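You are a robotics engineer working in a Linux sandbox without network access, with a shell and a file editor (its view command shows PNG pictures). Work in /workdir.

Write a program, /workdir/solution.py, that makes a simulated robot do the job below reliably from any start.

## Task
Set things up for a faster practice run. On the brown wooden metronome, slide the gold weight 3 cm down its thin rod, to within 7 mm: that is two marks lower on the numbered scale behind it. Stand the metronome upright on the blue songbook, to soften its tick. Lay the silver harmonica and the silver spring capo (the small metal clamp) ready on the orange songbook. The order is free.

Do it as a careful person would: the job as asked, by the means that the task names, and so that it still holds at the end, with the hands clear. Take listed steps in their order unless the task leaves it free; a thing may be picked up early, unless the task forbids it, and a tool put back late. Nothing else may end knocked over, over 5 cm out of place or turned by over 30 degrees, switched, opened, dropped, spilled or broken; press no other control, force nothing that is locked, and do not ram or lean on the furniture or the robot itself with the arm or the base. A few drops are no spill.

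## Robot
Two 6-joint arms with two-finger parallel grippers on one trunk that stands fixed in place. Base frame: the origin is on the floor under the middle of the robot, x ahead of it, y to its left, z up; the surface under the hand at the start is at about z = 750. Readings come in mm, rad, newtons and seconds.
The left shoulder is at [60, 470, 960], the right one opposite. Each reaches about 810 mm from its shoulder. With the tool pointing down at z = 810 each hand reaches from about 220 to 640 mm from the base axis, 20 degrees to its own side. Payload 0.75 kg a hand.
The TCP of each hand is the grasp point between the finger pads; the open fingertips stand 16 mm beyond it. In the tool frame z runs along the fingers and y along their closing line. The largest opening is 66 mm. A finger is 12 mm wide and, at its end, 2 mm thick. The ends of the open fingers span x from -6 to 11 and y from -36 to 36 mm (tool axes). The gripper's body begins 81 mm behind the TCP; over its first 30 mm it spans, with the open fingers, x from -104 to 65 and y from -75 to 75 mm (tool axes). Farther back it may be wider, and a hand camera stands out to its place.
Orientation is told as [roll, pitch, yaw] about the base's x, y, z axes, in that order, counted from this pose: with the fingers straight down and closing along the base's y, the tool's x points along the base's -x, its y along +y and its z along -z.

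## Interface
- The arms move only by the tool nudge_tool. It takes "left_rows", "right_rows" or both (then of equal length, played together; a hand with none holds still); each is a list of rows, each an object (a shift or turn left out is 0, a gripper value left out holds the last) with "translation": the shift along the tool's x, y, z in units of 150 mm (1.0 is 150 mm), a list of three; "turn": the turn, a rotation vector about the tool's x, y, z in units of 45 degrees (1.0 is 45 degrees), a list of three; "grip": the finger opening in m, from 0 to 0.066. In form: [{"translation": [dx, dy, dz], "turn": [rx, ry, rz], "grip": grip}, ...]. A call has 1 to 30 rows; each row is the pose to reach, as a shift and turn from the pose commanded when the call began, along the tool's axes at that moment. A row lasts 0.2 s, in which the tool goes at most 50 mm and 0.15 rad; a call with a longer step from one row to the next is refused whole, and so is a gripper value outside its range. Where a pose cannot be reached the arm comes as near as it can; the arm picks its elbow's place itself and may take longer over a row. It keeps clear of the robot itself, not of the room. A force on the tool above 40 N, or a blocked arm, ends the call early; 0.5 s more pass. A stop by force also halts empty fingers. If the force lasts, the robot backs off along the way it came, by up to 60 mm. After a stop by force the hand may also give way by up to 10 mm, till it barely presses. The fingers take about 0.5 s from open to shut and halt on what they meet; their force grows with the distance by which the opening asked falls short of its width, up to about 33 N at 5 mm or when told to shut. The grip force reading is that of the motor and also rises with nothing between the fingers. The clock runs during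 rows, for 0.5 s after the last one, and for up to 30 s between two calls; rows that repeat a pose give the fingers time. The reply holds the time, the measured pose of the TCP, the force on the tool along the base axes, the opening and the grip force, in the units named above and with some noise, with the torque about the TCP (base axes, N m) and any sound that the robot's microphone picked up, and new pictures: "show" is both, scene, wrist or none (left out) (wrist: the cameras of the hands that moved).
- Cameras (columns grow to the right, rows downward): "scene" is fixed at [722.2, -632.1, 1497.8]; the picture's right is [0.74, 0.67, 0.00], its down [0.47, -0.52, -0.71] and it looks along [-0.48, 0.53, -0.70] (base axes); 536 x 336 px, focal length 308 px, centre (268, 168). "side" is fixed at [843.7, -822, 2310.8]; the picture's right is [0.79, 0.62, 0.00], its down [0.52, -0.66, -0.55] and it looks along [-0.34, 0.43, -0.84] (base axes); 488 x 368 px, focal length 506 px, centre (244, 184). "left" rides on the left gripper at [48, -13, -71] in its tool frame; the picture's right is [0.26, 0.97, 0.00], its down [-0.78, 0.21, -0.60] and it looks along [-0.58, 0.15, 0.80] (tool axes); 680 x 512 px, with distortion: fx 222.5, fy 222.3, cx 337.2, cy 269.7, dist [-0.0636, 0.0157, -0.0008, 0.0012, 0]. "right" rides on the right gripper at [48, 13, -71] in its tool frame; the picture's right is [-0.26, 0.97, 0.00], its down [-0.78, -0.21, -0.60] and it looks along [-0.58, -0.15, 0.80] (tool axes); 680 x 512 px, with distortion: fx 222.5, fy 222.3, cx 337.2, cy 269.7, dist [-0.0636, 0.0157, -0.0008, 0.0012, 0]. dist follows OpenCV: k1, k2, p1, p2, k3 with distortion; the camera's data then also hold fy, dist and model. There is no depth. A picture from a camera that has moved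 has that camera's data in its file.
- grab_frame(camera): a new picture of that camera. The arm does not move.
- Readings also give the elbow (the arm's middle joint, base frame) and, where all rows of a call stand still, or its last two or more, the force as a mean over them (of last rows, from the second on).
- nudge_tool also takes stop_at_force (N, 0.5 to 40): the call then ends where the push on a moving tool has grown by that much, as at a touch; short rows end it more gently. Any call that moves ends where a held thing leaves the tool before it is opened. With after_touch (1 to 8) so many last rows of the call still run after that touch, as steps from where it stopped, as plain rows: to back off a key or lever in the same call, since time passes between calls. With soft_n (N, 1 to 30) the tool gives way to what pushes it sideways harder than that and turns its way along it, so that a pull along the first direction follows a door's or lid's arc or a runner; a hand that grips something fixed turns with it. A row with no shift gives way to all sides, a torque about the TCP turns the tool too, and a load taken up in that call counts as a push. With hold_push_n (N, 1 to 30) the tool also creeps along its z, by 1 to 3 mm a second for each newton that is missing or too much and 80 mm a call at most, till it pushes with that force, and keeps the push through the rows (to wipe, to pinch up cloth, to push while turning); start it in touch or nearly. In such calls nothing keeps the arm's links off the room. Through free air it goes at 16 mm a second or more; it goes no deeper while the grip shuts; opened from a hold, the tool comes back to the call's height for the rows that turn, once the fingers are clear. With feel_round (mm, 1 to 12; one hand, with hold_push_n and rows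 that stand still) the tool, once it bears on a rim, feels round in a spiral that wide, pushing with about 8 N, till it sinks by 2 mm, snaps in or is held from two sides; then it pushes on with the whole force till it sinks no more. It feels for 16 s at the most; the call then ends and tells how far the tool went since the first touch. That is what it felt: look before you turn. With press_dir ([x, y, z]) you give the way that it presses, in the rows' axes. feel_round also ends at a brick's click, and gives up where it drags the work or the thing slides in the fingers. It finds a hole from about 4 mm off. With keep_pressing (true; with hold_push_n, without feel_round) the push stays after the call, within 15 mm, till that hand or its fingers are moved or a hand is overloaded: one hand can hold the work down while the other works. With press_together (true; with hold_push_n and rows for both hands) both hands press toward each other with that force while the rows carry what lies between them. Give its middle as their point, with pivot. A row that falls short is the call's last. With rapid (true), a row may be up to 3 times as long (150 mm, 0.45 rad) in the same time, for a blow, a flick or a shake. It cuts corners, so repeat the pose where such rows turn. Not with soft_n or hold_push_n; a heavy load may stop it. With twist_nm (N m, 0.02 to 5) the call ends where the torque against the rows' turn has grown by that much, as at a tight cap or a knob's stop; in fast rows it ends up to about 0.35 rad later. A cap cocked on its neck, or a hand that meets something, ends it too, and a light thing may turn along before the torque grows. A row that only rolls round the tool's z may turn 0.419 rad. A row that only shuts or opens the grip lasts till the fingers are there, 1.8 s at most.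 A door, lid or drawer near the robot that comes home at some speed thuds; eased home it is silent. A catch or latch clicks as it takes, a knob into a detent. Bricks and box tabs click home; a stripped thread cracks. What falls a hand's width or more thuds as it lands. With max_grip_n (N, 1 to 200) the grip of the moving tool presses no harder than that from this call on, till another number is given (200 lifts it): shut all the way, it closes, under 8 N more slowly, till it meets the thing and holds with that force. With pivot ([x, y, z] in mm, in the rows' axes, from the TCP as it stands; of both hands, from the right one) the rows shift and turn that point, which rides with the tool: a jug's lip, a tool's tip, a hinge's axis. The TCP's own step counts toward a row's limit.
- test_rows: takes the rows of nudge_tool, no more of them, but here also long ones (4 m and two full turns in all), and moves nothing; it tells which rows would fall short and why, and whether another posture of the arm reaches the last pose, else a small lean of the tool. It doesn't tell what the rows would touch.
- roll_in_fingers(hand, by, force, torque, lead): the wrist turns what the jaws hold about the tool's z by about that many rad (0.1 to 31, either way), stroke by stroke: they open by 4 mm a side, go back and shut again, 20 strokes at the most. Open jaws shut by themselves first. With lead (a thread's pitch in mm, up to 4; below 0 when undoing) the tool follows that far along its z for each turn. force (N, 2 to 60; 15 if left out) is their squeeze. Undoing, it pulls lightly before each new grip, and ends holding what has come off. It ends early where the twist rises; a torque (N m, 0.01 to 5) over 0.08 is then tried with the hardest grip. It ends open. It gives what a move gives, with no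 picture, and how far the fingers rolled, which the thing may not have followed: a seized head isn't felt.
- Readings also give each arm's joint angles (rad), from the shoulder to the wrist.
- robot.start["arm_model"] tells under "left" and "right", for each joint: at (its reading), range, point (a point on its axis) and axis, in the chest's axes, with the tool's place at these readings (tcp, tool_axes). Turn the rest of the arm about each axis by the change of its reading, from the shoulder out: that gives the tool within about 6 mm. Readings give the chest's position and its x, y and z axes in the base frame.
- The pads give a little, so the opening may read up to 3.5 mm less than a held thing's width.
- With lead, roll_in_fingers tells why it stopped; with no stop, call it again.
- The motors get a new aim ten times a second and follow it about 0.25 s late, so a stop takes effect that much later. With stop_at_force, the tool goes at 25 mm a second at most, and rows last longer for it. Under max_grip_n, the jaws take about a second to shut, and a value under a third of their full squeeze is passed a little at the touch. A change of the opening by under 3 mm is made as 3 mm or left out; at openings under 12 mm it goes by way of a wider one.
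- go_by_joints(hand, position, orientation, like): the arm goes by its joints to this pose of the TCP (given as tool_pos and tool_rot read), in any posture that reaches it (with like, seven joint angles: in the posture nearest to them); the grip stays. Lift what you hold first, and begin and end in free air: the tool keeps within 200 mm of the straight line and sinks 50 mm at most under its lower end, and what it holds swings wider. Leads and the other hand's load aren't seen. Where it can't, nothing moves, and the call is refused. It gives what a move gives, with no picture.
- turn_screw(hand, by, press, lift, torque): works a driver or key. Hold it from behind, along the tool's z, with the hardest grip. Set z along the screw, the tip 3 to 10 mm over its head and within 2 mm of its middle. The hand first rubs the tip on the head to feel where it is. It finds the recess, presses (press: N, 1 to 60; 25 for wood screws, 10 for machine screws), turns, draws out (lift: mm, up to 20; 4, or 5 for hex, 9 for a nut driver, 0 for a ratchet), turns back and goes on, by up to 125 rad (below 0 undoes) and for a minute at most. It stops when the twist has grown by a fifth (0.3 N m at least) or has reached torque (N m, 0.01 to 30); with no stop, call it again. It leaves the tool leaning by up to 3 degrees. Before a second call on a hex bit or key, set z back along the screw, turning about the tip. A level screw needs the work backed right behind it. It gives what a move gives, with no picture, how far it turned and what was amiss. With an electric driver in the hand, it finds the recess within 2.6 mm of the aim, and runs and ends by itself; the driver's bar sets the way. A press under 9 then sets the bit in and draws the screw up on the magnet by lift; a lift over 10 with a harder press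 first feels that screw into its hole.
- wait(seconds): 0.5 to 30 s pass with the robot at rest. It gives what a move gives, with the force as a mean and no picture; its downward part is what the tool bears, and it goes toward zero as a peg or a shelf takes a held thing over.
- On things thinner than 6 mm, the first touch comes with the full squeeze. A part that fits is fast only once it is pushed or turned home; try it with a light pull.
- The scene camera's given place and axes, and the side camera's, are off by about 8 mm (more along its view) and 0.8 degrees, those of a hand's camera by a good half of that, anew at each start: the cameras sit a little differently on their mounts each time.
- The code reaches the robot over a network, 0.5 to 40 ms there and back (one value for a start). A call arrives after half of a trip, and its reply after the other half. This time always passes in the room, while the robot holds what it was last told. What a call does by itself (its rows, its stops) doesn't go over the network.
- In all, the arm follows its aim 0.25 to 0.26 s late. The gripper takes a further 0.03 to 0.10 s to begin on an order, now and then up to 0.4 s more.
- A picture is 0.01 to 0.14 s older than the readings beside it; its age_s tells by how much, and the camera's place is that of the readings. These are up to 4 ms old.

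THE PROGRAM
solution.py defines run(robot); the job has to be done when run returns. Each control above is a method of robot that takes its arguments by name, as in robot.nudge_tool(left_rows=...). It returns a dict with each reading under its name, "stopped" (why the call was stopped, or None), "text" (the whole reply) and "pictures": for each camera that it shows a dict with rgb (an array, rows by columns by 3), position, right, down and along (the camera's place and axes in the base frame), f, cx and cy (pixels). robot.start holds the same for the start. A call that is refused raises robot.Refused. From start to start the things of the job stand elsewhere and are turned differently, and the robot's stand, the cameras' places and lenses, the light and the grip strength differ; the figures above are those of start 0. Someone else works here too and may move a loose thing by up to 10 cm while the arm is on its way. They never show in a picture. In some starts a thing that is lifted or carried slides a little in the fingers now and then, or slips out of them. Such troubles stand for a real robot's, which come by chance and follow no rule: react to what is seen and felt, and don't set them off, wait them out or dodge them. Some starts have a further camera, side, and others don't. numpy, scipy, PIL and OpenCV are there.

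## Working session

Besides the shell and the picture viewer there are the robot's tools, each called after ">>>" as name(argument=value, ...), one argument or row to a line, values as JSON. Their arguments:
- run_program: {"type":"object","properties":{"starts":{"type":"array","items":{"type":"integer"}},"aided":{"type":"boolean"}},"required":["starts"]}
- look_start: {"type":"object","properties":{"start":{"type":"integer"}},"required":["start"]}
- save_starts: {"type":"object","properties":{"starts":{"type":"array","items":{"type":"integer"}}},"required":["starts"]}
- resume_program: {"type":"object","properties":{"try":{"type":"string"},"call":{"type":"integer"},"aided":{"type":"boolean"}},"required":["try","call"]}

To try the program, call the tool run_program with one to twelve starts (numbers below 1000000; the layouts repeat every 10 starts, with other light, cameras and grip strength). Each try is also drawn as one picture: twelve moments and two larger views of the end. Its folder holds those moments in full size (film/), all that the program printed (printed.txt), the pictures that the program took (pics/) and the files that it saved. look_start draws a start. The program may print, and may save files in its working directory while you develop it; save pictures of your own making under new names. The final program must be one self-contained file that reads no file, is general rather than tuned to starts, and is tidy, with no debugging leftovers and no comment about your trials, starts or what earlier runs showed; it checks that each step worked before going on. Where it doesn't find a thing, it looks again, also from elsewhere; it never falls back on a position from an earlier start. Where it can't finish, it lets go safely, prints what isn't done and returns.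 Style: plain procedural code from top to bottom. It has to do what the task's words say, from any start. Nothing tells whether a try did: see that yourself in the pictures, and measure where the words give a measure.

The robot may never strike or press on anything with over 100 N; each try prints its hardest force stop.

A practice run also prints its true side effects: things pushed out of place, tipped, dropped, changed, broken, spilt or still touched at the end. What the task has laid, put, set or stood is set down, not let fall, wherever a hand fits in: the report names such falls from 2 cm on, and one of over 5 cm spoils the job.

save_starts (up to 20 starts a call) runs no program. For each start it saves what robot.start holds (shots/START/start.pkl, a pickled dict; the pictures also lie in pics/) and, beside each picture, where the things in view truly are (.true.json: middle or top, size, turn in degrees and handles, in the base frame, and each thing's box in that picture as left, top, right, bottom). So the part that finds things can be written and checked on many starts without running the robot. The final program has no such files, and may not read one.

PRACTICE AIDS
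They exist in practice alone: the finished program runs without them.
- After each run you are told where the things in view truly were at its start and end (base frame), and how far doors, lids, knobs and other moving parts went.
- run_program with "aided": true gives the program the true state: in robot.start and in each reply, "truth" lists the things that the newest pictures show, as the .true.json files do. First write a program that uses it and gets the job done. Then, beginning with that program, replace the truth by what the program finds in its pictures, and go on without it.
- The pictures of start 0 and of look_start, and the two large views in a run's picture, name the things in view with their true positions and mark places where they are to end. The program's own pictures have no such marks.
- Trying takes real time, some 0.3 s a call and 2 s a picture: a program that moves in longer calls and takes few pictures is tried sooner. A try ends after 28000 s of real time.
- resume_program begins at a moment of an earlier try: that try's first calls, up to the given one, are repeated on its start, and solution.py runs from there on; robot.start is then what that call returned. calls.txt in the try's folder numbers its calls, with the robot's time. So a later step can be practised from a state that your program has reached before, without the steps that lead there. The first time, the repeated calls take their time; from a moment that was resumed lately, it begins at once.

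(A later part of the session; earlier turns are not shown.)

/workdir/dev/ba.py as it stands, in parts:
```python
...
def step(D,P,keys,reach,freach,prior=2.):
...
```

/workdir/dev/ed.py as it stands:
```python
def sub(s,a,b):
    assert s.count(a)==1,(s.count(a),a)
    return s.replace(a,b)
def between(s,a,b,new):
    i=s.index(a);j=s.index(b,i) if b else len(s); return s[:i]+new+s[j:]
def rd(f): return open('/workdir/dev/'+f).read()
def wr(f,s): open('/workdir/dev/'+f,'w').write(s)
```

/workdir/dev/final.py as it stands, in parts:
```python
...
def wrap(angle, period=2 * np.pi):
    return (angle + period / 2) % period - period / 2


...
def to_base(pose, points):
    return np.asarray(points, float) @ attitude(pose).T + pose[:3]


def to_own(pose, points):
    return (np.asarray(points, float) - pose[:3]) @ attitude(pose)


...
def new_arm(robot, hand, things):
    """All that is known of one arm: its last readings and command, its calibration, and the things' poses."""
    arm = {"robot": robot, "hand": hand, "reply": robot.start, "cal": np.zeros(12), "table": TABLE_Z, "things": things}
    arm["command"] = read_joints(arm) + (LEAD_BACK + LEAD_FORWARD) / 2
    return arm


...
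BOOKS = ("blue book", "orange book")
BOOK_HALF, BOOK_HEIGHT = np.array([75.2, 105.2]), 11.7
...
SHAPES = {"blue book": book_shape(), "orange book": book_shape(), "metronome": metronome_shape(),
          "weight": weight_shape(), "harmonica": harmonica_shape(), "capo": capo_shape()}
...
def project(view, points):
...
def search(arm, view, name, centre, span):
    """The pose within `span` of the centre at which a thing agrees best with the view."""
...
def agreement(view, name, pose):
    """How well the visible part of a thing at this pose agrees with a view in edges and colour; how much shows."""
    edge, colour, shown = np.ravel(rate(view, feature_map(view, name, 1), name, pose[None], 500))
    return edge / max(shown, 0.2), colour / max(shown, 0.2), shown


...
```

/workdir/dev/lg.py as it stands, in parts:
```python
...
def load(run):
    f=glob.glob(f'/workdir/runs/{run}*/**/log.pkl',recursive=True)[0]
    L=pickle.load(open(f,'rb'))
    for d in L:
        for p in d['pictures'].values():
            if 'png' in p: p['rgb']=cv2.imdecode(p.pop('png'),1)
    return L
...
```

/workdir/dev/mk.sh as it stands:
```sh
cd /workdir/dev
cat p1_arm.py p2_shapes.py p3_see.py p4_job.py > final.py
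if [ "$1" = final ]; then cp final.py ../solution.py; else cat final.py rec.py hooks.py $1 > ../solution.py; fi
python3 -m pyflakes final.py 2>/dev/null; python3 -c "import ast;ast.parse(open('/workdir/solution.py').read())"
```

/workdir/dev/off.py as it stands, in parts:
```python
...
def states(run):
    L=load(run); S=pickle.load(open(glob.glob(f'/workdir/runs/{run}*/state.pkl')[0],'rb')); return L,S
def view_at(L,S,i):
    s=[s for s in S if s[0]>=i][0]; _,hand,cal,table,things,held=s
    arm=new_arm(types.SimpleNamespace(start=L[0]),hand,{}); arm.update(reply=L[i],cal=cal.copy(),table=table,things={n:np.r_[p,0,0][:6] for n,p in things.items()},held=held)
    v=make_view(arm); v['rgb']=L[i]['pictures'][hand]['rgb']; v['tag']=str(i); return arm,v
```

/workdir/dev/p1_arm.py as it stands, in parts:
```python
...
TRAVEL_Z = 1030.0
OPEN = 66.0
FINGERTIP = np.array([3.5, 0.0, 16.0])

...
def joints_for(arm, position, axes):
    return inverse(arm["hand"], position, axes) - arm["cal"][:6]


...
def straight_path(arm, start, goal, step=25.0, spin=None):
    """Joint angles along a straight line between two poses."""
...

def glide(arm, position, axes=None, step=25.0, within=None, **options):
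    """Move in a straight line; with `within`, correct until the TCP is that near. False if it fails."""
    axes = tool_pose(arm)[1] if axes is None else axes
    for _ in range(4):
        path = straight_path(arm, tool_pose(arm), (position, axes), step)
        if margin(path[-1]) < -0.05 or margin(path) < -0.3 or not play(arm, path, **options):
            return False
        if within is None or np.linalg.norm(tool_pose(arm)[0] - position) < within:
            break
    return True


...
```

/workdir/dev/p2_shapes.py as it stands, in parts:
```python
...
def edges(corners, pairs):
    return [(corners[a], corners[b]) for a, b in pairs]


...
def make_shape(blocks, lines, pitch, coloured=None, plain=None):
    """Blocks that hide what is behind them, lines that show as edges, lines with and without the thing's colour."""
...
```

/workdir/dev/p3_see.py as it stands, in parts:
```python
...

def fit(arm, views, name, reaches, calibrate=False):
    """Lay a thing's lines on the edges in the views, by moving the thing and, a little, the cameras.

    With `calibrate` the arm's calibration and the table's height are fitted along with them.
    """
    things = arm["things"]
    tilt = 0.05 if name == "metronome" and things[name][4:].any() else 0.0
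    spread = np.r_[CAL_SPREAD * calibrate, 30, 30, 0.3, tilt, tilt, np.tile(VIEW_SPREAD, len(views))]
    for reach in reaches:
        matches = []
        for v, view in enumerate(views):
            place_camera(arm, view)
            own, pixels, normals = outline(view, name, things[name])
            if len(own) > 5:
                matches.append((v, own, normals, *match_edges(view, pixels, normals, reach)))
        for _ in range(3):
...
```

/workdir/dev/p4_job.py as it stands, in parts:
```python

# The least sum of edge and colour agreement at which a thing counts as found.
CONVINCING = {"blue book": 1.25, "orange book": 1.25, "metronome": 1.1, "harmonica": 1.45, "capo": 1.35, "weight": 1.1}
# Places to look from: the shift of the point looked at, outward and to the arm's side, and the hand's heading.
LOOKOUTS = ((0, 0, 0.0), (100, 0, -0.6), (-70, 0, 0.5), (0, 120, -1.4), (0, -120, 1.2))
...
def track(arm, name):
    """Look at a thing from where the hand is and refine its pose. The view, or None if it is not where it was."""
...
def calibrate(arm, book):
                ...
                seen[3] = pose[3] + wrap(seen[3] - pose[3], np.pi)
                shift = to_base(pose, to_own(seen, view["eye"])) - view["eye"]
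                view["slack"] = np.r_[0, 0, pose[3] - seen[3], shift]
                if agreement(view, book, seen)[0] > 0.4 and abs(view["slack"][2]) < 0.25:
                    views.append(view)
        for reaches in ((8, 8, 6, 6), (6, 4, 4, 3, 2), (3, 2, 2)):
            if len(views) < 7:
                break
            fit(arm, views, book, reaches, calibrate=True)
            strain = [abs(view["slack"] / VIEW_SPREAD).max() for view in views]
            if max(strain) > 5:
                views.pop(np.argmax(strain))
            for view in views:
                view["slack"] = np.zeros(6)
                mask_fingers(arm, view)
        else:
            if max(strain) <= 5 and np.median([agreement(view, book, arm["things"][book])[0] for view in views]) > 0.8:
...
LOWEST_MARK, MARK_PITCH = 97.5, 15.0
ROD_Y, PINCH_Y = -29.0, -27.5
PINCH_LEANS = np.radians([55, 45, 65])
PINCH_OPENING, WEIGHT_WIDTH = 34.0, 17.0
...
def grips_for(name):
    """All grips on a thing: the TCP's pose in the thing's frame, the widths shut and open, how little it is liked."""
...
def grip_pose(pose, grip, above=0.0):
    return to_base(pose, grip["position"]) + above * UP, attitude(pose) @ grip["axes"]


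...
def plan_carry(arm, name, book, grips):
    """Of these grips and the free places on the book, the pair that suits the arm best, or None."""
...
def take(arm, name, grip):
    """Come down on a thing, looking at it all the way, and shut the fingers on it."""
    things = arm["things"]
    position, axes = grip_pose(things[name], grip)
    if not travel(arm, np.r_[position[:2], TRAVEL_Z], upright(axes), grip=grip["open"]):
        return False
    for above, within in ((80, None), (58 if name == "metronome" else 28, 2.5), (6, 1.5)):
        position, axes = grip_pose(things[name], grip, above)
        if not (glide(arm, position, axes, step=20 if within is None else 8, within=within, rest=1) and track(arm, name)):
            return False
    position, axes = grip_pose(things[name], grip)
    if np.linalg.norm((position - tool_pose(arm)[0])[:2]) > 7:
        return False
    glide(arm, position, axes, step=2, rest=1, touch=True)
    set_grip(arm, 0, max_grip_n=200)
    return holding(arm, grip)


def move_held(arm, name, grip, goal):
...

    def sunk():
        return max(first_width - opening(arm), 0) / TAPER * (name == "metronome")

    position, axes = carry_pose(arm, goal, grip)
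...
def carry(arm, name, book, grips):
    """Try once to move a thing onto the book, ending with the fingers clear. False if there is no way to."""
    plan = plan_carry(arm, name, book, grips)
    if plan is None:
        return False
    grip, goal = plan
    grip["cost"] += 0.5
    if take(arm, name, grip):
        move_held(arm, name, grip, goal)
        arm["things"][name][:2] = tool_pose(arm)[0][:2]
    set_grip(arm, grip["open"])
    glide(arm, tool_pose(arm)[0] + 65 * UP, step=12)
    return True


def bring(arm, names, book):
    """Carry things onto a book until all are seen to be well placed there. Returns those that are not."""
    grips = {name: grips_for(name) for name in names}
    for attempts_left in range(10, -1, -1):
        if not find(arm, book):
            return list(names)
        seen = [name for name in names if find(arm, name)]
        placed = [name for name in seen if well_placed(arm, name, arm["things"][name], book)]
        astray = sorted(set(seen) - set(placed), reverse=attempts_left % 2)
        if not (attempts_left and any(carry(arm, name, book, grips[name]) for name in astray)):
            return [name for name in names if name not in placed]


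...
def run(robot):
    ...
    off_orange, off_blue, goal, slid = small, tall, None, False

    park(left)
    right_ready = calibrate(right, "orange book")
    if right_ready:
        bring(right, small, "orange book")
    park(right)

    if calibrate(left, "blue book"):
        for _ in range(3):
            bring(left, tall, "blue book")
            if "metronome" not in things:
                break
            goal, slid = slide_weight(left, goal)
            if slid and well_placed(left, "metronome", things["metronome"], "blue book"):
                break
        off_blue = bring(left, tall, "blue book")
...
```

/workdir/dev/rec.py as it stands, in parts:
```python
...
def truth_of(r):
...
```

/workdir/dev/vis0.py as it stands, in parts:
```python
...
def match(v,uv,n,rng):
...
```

```bash
cd /workdir/dev; cat > t25.py <<'E'
from off import *
import sys
rng=np.random.default_rng(int(sys.argv[1])); mode=sys.argv[2]
LAY=[]
for s in range(10):
    L=pickle.load(open(glob.glob('/workdir/runs/012_start2%d/log.pkl'%s)[0],'rb'))
    T={}
    for d in L[:25]:
        for n,p in truth_of(d).items(): T.setdefault(n,p)
    LAY.append(T)
st=types.SimpleNamespace(start=L[0])
def clear(T,gap):
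    ns=list(T)
    P={n:to_base(T[n],SHAPES[n]['points'])[:,:2] for n in ns}
    for i,a in enumerate(ns):
        for b in ns[:i]:
            if np.linalg.norm(P[a][::2,None]-P[b][::2],axis=2).min()<gap: return False
            for x,y in((a,b),(b,a)):
                if x in BOOKS and (abs(to_own(T[x],to_base(T[y],SHAPES[y]['points']))[:,:2])<BOOK_HALF).all(1).any(): return False
    return True
bad=0;N=int(sys.argv[3])
for k in range(N):
    while True:
        if mode=='mix':
            T={n:LAY[rng.integers(10)][n].copy() for n in LAY[0]}
            for n in T:
                T[n][:2]+=rng.normal(0,15,2); T[n][3]+=rng.normal(0,.2) if n in BOOKS and rng.random()<.8 else rng.uniform(-3.14,3.14)
        else:
            T={n:p.copy() for n,p in LAY[rng.integers(10)].items()}
            n=['capo','harmonica','metronome'][k%3]; a=rng.uniform(0,6.28); T[n][:2]+=rng.uniform(50,100)*np.r_[np.cos(a),np.sin(a)]; T[n][3]+=rng.uniform(-.6,.6)
        if clear(T,8): break
    T0={n:p.copy() for n,p in T.items()}
    for hand,names,book in (('right',['capo','harmonica'],'orange book'),('left',['metronome'],'blue book')):
        arm=new_arm(st,hand,T); left=list(names)
        for _ in range(2):
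            for n in list(left):
                pl=plan_carry(arm,n,book,grips_for(n))
                if pl: T[n]=pl[1]; left.remove(n)
        if left:
            bad+=1; print(k,left,{n[:4]:(T0[n][:2].round().tolist(),round(np.degrees(wrap(T0[n][3])))) for n in names+[book]},flush=True)
print(mode,'bad',bad,'of',N)
E
(timeout 550 python3 t25.py 1 mix 120 > o1.txt 2>&1 &  timeout 550 python3 t25.py 2 move 120 > o2.txt 2>&1; wait); cat o1.txt o2.txt
```

```text
mix bad 0 of 120
move bad 0 of 120
```

```bash
cd /workdir/dev; cat > mg.py <<'E'
import re,glob,sys,numpy as np
from collections import defaultdict
A=defaultdict(list); R=defaultdict(list); TR=defaultdict(list); CAL=[]
for a in sys.argv[1:]:
  for p in sorted(glob.glob('/workdir/runs/%s*/dev.txt'%a)):
    D=open(p).read().split('\n'); run=p.split('/')[-2]
    ind=lambda l:len(l)-len(l.lstrip())
    for k,l in enumerate(D):
        m=re.match(r' *\[(\d+)\] (find|track|calibrate) (.*?) -> (\S*)',l)
        if not m: continue
        sub=[]
        for x in D[k+1:]:
            if ind(x)<=ind(l): break
            g=re.search(r'\[(\d+)\] agreement .* -> \((.*?)\)',x)
            if g and ind(x)==ind(l)+1: sub.append([float(v) for v in g[2].split(',')]+[int(g[1])])
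        if m[2]=='find':
            if m[4]=='True': s=sub.pop(); A[m[3]].append((round(s[0]+s[1],2),s[2],run[1:],s[3]))
            R[m[3]]+=[(round(s[0]+s[1],2),s[2],run[1:],s[3]) for s in sub]
        elif m[2]=='track': TR[m[3],m[4]].append((sub[0][0],run[1:],sub[0][3]))
        else: CAL.append((len(sub),round(float(np.median([s[0] for s in sub[-7:]])),2),min(s[0] for s in sub[:9]),m[4],run[1:]))
for n in A: print(n,len(A[n]),'lowest',sorted(A[n])[:3],'med',np.median([a[0] for a in A[n]]),'\n   rejected',len(R[n]),sorted(R[n])[-6:])
for n in TR: print(n,len(TR[n]),sorted(TR[n])[:3] if n[1]=='ok' else sorted(TR[n])[-3:])
print(sorted(CAL,key=lambda c:c[1])[:3],sorted(CAL,key=lambda c:c[2])[:3],sorted(set(c[0] for c in CAL)))
E
python3 mg.py 010 011 012
```

```text
orange book 110 lowest [(1.67, 0.88, '12_start22', 15), (1.78, 1.0, '12_start29', 39), (1.85, 1.0, '11_start7', 75)] med 1.99 
   rejected 15 [(2.1, 0.77, '12_start22', 6), (2.11, 0.69, '12_start26', 3), (2.13, 0.69, '12_start28', 3), (2.15, 0.77, '12_start25', 3), (2.16, 0.78, '12_start23', 4), (2.21, 0.78, '11_start3', 4)]
capo 91 lowest [(1.7, 1.0, '12_start29', 103), (1.78, 1.0, '12_start29', 192), (1.8, 1.0, '10_start8', 56)] med 1.87 
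   rejected 4 [(0.76, 0.91, '12_start24', 29), (0.77, 0.89, '11_start4', 30), (1.74, 0.59, '12_start24', 27), (1.75, 0.56, '11_start4', 28)]
harmonica 91 lowest [(1.68, 1.0, '11_start1', 93), (1.7, 1.0, '11_start0', 135), (1.7, 1.0, '11_start1', 69)] med 1.89 
   rejected 1 [(1.53, 0.6, '12_start22', 41)]
blue book 82 lowest [(1.26, 0.97, '11_start7', 210), (1.28, 0.95, '12_start27', 139), (1.3, 0.96, '12_start27', 166)] med 1.6749999999999998 
   rejected 11 [(1.9, 0.65, '12_start22', 100), (1.93, 0.66, '12_start28', 88), (1.95, 0.51, '11_start4', 135), (2.01, 0.52, '12_start24', 111), (2.04, 0.6, '12_start24', 109), (2.04, 0.61, '11_start4', 133)]
metronome 63 lowest [(1.17, 1.0, '12_start28', 142), (1.17, 1.0, '12_start28', 169), (1.21, 0.96, '11_start4', 165)] med 1.5 
   rejected 11 [(1.73, 0.78, '12_start25', 113), (1.85, 0.74, '11_start0', 162), (2.03, 0.3, '11_start4', 163), (2.07, 0.64, '12_start24', 137), (2.08, 0.33, '12_start24', 139), (2.08, 0.65, '11_start4', 161)]
('capo', 'ok') 75 [(0.72, '12_start21', 40), (0.73, '11_start7', 91), (0.79, '11_start7', 87)]
('harmonica', 'ok') 74 [(0.55, '11_start3', 69), (0.58, '11_start3', 66), (0.61, '11_start0', 118)]
('metronome', 'ok') 167 [(0.49, '10_start2', 124), (0.51, '10_start8', 117), (0.52, '12_start22', 133)]
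('harmonica', 'None') 2 [(-0.14, '12_start24', 67), (0.02, '10_start5', 61)]
('metronome', 'None') 1 [(0.37, '10_start8', 167)]
('capo', 'None') 3 [(-0.08, '12_start29', 34), (0.03, '11_start1', 37), (0.05, '12_start23', 41)]
[(18, 1.07, 0.62, 'True', '12_start20'), (18, 1.07, 0.85, 'True', '12_start23'), (18, 1.07, 0.67, 'True', '12_start24')] [(17, 1.08, 0.5, 'True', '11_start1'), (17, 1.09, 0.51, 'True', '12_start21'), (18, 1.09, 0.6, 'True', '12_start25')] [17, 18]
```

```bash
cd /workdir/dev; cat > t26.py <<'E'
from off import *
import sys,re
rng=np.random.default_rng(0)
name=sys.argv[1]; out=[]
for p in sorted(glob.glob('/workdir/runs/012*')):
    run=p.split('/')[-1]; L,S=states(run)
    idx=[i for i,d in enumerate(L) if 'left' in d['pictures'] and d['tag'].startswith('find') and i]
    for i in idx:
        arm,v=view_at(L,S,i); T={}
        for d in L[:i+1]: T.update(truth_of(d))
        for _ in range(2):
            for k in range(200):
                c=np.r_[rng.uniform(250,620),rng.uniform(-150,520),750]
                if abs(c[:2]-T[name][:2]).max()>170 and 0<project(v,c)[0]<680 and 0<project(v,c)[1]<300: break
            else: continue
            pose=search(arm,v,name,c,90); a=agreement(v,name,pose)
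            if a[2]>.8 and np.linalg.norm(pose[:2]-T[name][:2])>30: out.append((round(a[0]+a[1],2),round(a[0],2),run[-2:],i,pose[:2].round().tolist(),T[name][:2].tolist()))
out.sort(); print(name,len(out),*out[-6:],sep='\n')
E
(timeout 550 python3 t26.py "blue book" > o1.txt 2>&1 &  timeout 550 python3 t26.py metronome > o2.txt 2>&1; wait); cat o1.txt o2.txt; grep -A1 "find metronome\|find blue" /workdir/runs/012_start28/dev.txt | head -0; grep "agreement metronome\|agreement blue" /workdir/runs/012_start28/dev.txt | tail -22 | awk '{printf "%s %s %s | ",$1,$3,$NF}'
```

```text
blue book
105
(np.float64(0.89), np.float64(0.42), '23', 163, [325.0, 323.0], [384.0, 42.0])
(np.float64(0.93), np.float64(0.38), '25', 113, [382.0, 516.0], [406.0, 114.0])
(np.float64(0.93), np.float64(0.53), '25', 164, [414.0, 254.0], [406.0, 114.0])
(np.float64(0.95), np.float64(0.62), '29', 130, [529.0, 406.0], [464.0, 69.0])
(np.float64(0.99), np.float64(0.54), '23', 132, [469.0, 41.0], [384.0, 42.0])
(np.float64(1.02), np.float64(1.02), '24', 169, [404.0, -137.0], [331.0, 77.0])
metronome
27
(np.float64(0.58), np.float64(0.17), '24', 113, [300.0, 155.0], [363.0, 262.0])
(np.float64(0.59), np.float64(0.24), '22', 124, [451.0, 244.0], [457.0, 391.0])
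(np.float64(0.6), np.float64(0.34), '24', 167, [355.0, -113.0], [331.0, 76.0])
(np.float64(0.65), np.float64(0.25), '29', 108, [367.0, 215.0], [397.0, 328.0])
(np.float64(0.71), np.float64(0.42), '29', 132, [506.0, 102.0], [397.0, 328.0])
(np.float64(0.86), np.float64(0.16), '22', 100, [434.0, 308.0], [457.0, 391.0])
[111] blue (1.07,0.92,1.00) | [111] blue (1.09,1.00,1.00) | [111] blue (1.06,0.86,1.00) | [111] blue (1.06,0.96,1.00) | [111] blue (1.09,0.98,1.00) | [111] blue (1.08,0.97,0.95) | [111] blue (1.10,0.96,1.00) | [111] blue (1.09,1.00,0.92) | [114] blue (1.06,0.96,0.95) | [116] metronome (0.66,0.76,0.94) | [119] metronome (0.65,0.64,1.00) | [123] metronome (0.61,0.60,1.00) | [125] metronome (0.69,0.66,0.98) | [140] blue (0.95,0.51,0.95) | [142] metronome (0.63,0.54,1.00) | [145] metronome (0.79,0.89,0.62) | [149] metronome (0.80,0.92,0.54) | [151] metronome (0.72,0.97,0.51) | [156] metronome (0.63,0.80,0.59) | [164] metronome (0.79,0.94,0.65) | [167] blue (0.95,0.54,0.96) | [169] metronome (0.71,0.46,1.00) | 
```

```bash
cd /workdir/dev; python3 - <<'E'
from ed import *
s=rd('p4_job.py')
s=sub(s,'''CONVINCING = {"blue book": 1.25, "orange book": 1.25, "metronome": 1.1,''','''CONVINCING = {"blue book": 1.2, "orange book": 1.2, "metronome": 1.05,''')
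wr('p4_job.py',s)
s=rd('p1_arm.py')
if not s.startswith('"""'):
    s='''"""Set up a practice run: metronome on the blue songbook, its weight two marks lower, the rest on the orange one.

Each arm first calibrates itself on its songbook. Things are found by laying their known shapes on the hand
cameras' pictures, and are looked at again on the way down to them and after each step.
"""
'''+s
wr('p1_arm.py',s)
E
sh mk.sh final; python3 -m pyflakes ../solution.py; awk 'length>120{print FILENAME":"FNR": "length": "$0}' p1_arm.py p2_shapes.py p3_see.py p4_job.py; wc ../solution.py
python3 - <<'E'
import ast,re
src=open('/workdir/solution.py').read(); t=ast.parse(src)
names=[n.name for n in t.body if isinstance(n,ast.FunctionDef)]
for n in t.body:
    if isinstance(n,ast.Assign):
        for x in ast.walk(n.targets[0]):
            if isinstance(x,ast.Name): names.append(x.id)
print([n for n in names if len(re.findall(r'\b'+n+r'\b',src))<2])
E
```

```text
p2_shapes.py:120: 121:     return make_shape(blocks, edges(blocks[0], [(1, 5), (3, 7), (6, 7)]) + edges(blocks[1], [(2, 6), (0, 4), (4, 5)]), 2)
p4_job.py:8: 121: CAL_LOOKS = np.radians([(-20, 10), (-45, 30), (-80, 15), (-100, 35), (-50, 42), (0, 30), (40, 5), (90, -10), (-140, -5)])
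p4_job.py:273: 121:         path = np.r_[straight_path(arm, start, midway, step, spin / 2), straight_path(arm, midway, goal, step, spin / 2)]
p4_job.py:290: 121:             ends = np.array([joints_for(arm, *grip_pose(end, grip, above)) for end in (pose, goal) for above in (0, 70)])
p4_job.py:316: 122:         if not (glide(arm, position, axes, step=20 if within is None else 8, within=within, rest=1) and track(arm, name)):
 1041  6637 49284 ../solution.py
['OPEN']
python3.13: No module named pyflakes
```

```bash
cd /workdir/dev; python3 - <<'E'
from ed import *
s=rd('p1_arm.py')
s=sub(s,'OPEN = 66.0\n','')
s=sub(s,'''def glide(arm, position''','''def glide(arm, position''')
wr('p1_arm.py',s)
s=rd('p2_shapes.py')
s=sub(s,'''    return make_shape(blocks, edges(blocks[0], [(1, 5), (3, 7), (6, 7)]) + edges(blocks[1], [(2, 6), (0, 4), (4, 5)]), 2)
''','''    lines = edges(blocks[0], [(1, 5), (3, 7), (6, 7)]) + edges(blocks[1], [(2, 6), (0, 4), (4, 5)])
    return make_shape(blocks, lines, 2)
''')
wr('p2_shapes.py',s)
s=rd('p4_job.py')
s=sub(s,'''

# The least sum''','''

# ---------------------------------------------------------------- looking around

# The least sum''')
s=sub(s,'''CAL_LOOKS = np.radians([(-20, 10), (-45, 30), (-80, 15), (-100, 35), (-50, 42), (0, 30), (40, 5), (90, -10), (-140, -5)])''',
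'''CAL_LOOKS = np.radians([(-20, 10), (-45, 30), (-80, 15), (-100, 35), (-50, 42),
                        (0, 30), (40, 5), (90, -10), (-140, -5)])''')
s=sub(s,'''        path = np.r_[straight_path(arm, start, midway, step, spin / 2), straight_path(arm, midway, goal, step, spin / 2)]
''','''        path = np.concatenate([straight_path(arm, *leg, step, spin / 2) for leg in ((start, midway), (midway, goal))])
''')
s=sub(s,'''            ends = np.array([joints_for(arm, *grip_pose(end, grip, above)) for end in (pose, goal) for above in (0, 70)])
''','''            ends = [joints_for(arm, *grip_pose(end, grip, above)) for end in (pose, goal) for above in (0, 70)]
''')
s=sub(s,'''    for above, within in ((80, None), (58 if name == "metronome" else 28, 2.5), (6, 1.5)):
        position, axes = grip_pose(things[name], grip, above)
        if not (glide(arm, position, axes, step=20 if within is None else 8, within=within, rest=1) and track(arm, name)):
            return False
''','''    for above, step, within in ((80, 20, None), (58 if name == "metronome" else 28, 8, 2.5), (6, 8, 1.5)):
        position, axes = grip_pose(things[name], grip, above)
        if not (glide(arm, position, axes, step=step, within=within, rest=1) and track(arm, name)):
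            return False
''')
s=sub(s,'''    def sunk():
''','''    def sunk():
        """How far the metronome has slid down in the fingers, which then shut further on its taper."""
''')
s=sub(s,'''    grip["cost"] += 0.5
''','''    grip["cost"] += 0.5  # another attempt will rather take another grip
''')
s=sub(s,'''ROD_Y, PINCH_Y = -29.0, -27.5
''','''# Where the rod is, and where the fingertips go beside it, along the metronome's own y.
ROD_Y, PINCH_Y = -29.0, -27.5
''')
s=sub(s,'''        astray = sorted(set(seen) - set(placed), reverse=attempts_left % 2)
''','''        astray = sorted(set(seen) - set(placed), reverse=attempts_left % 2)  # they take turns to go first
''')
wr('p4_job.py',s)
E
sh mk.sh final; awk 'length>120{print FILENAME":"FNR": "length": "$0}' ../solution.py
cat > lint.py <<'E'
import ast,builtins
src=open('/workdir/solution.py').read(); t=ast.parse(src)
G=set(dir(builtins))
for n in t.body:
    if isinstance(n,ast.FunctionDef): G.add(n.name)
    elif isinstance(n,(ast.Import,ast.ImportFrom)): G|={a.asname or a.name for a in n.names}
    elif isinstance(n,ast.Assign): G|={x.id for x in ast.walk(n.targets[0]) if isinstance(x,ast.Name)}
for f in t.body:
    if isinstance(f,ast.FunctionDef):
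        st={x.id for x in ast.walk(f) if isinstance(x,ast.Name) and isinstance(x.ctx,ast.Store)}|{x.arg for x in ast.walk(f) if isinstance(x,ast.arg)}|{x.name for x in ast.walk(f) if isinstance(x,ast.FunctionDef) and x is not f}
        ld={x.id for x in ast.walk(f) if isinstance(x,ast.Name) and isinstance(x.ctx,ast.Load)}
        if ld-st-G: print(f.name,'undefined',ld-st-G)
        if st-ld-{'_'}: print(f.name,'unused',st-ld-{'_'})
        if st&(G-set(dir(builtins))): print(f.name,'shadows',st&G)
E
python3 lint.py; timeout 300 python3 t25.py 3 move 6; grep -n "truth\|pickle\|open(" ../solution.py
```

```text
fit shadows {'calibrate'}
move bad 0 of 6
```

```bash
cd /workdir/dev; python3 - <<'E'
from ed import *
s=rd('p3_see.py')
s=s.replace('calibrate=False','calibrating=False').replace('With `calibrate`','With `calibrating`').replace('CAL_SPREAD * calibrate','CAL_SPREAD * calibrating').replace('if calibrate ','if calibrating ')
wr('p3_see.py',s)
s=rd('p4_job.py'); s=sub(s,'calibrate=True','calibrating=True'); wr('p4_job.py',s)
E
sh mk.sh final; python3 lint.py; grep -n "calibrat" ../solution.py | grep -v '"""\|#'; awk 'length>120' ../solution.py; md5sum ../solution.py
```

```text
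3:Each arm first calibrates itself on its songbook. Things are found by laying their known shapes on the hand
485:def fit(arm, views, name, reaches, calibrating=False):
488:    With `calibrating` the arm's calibration and the table's height are fitted along with them.
492:    spread = np.r_[CAL_SPREAD * calibrating, 30, 30, 0.3, tilt, tilt, np.tile(VIEW_SPREAD, len(views))]
502:            equations = [finger_equations(arm, view, 2 * reach) for view in views if calibrating and reach < 5]
506:                by_cal = by_camera @ (camera_levers(arm, views[v]) if calibrating else np.zeros((6, 12)))
708:def calibrate(arm, book):
727:            fit(arm, views, book, reaches, calibrating=True)
1023:    right_ready = calibrate(right, "orange book")
1028:    if calibrate(left, "blue book"):
0b83b354447569f89192723622901455  ../solution.py
```

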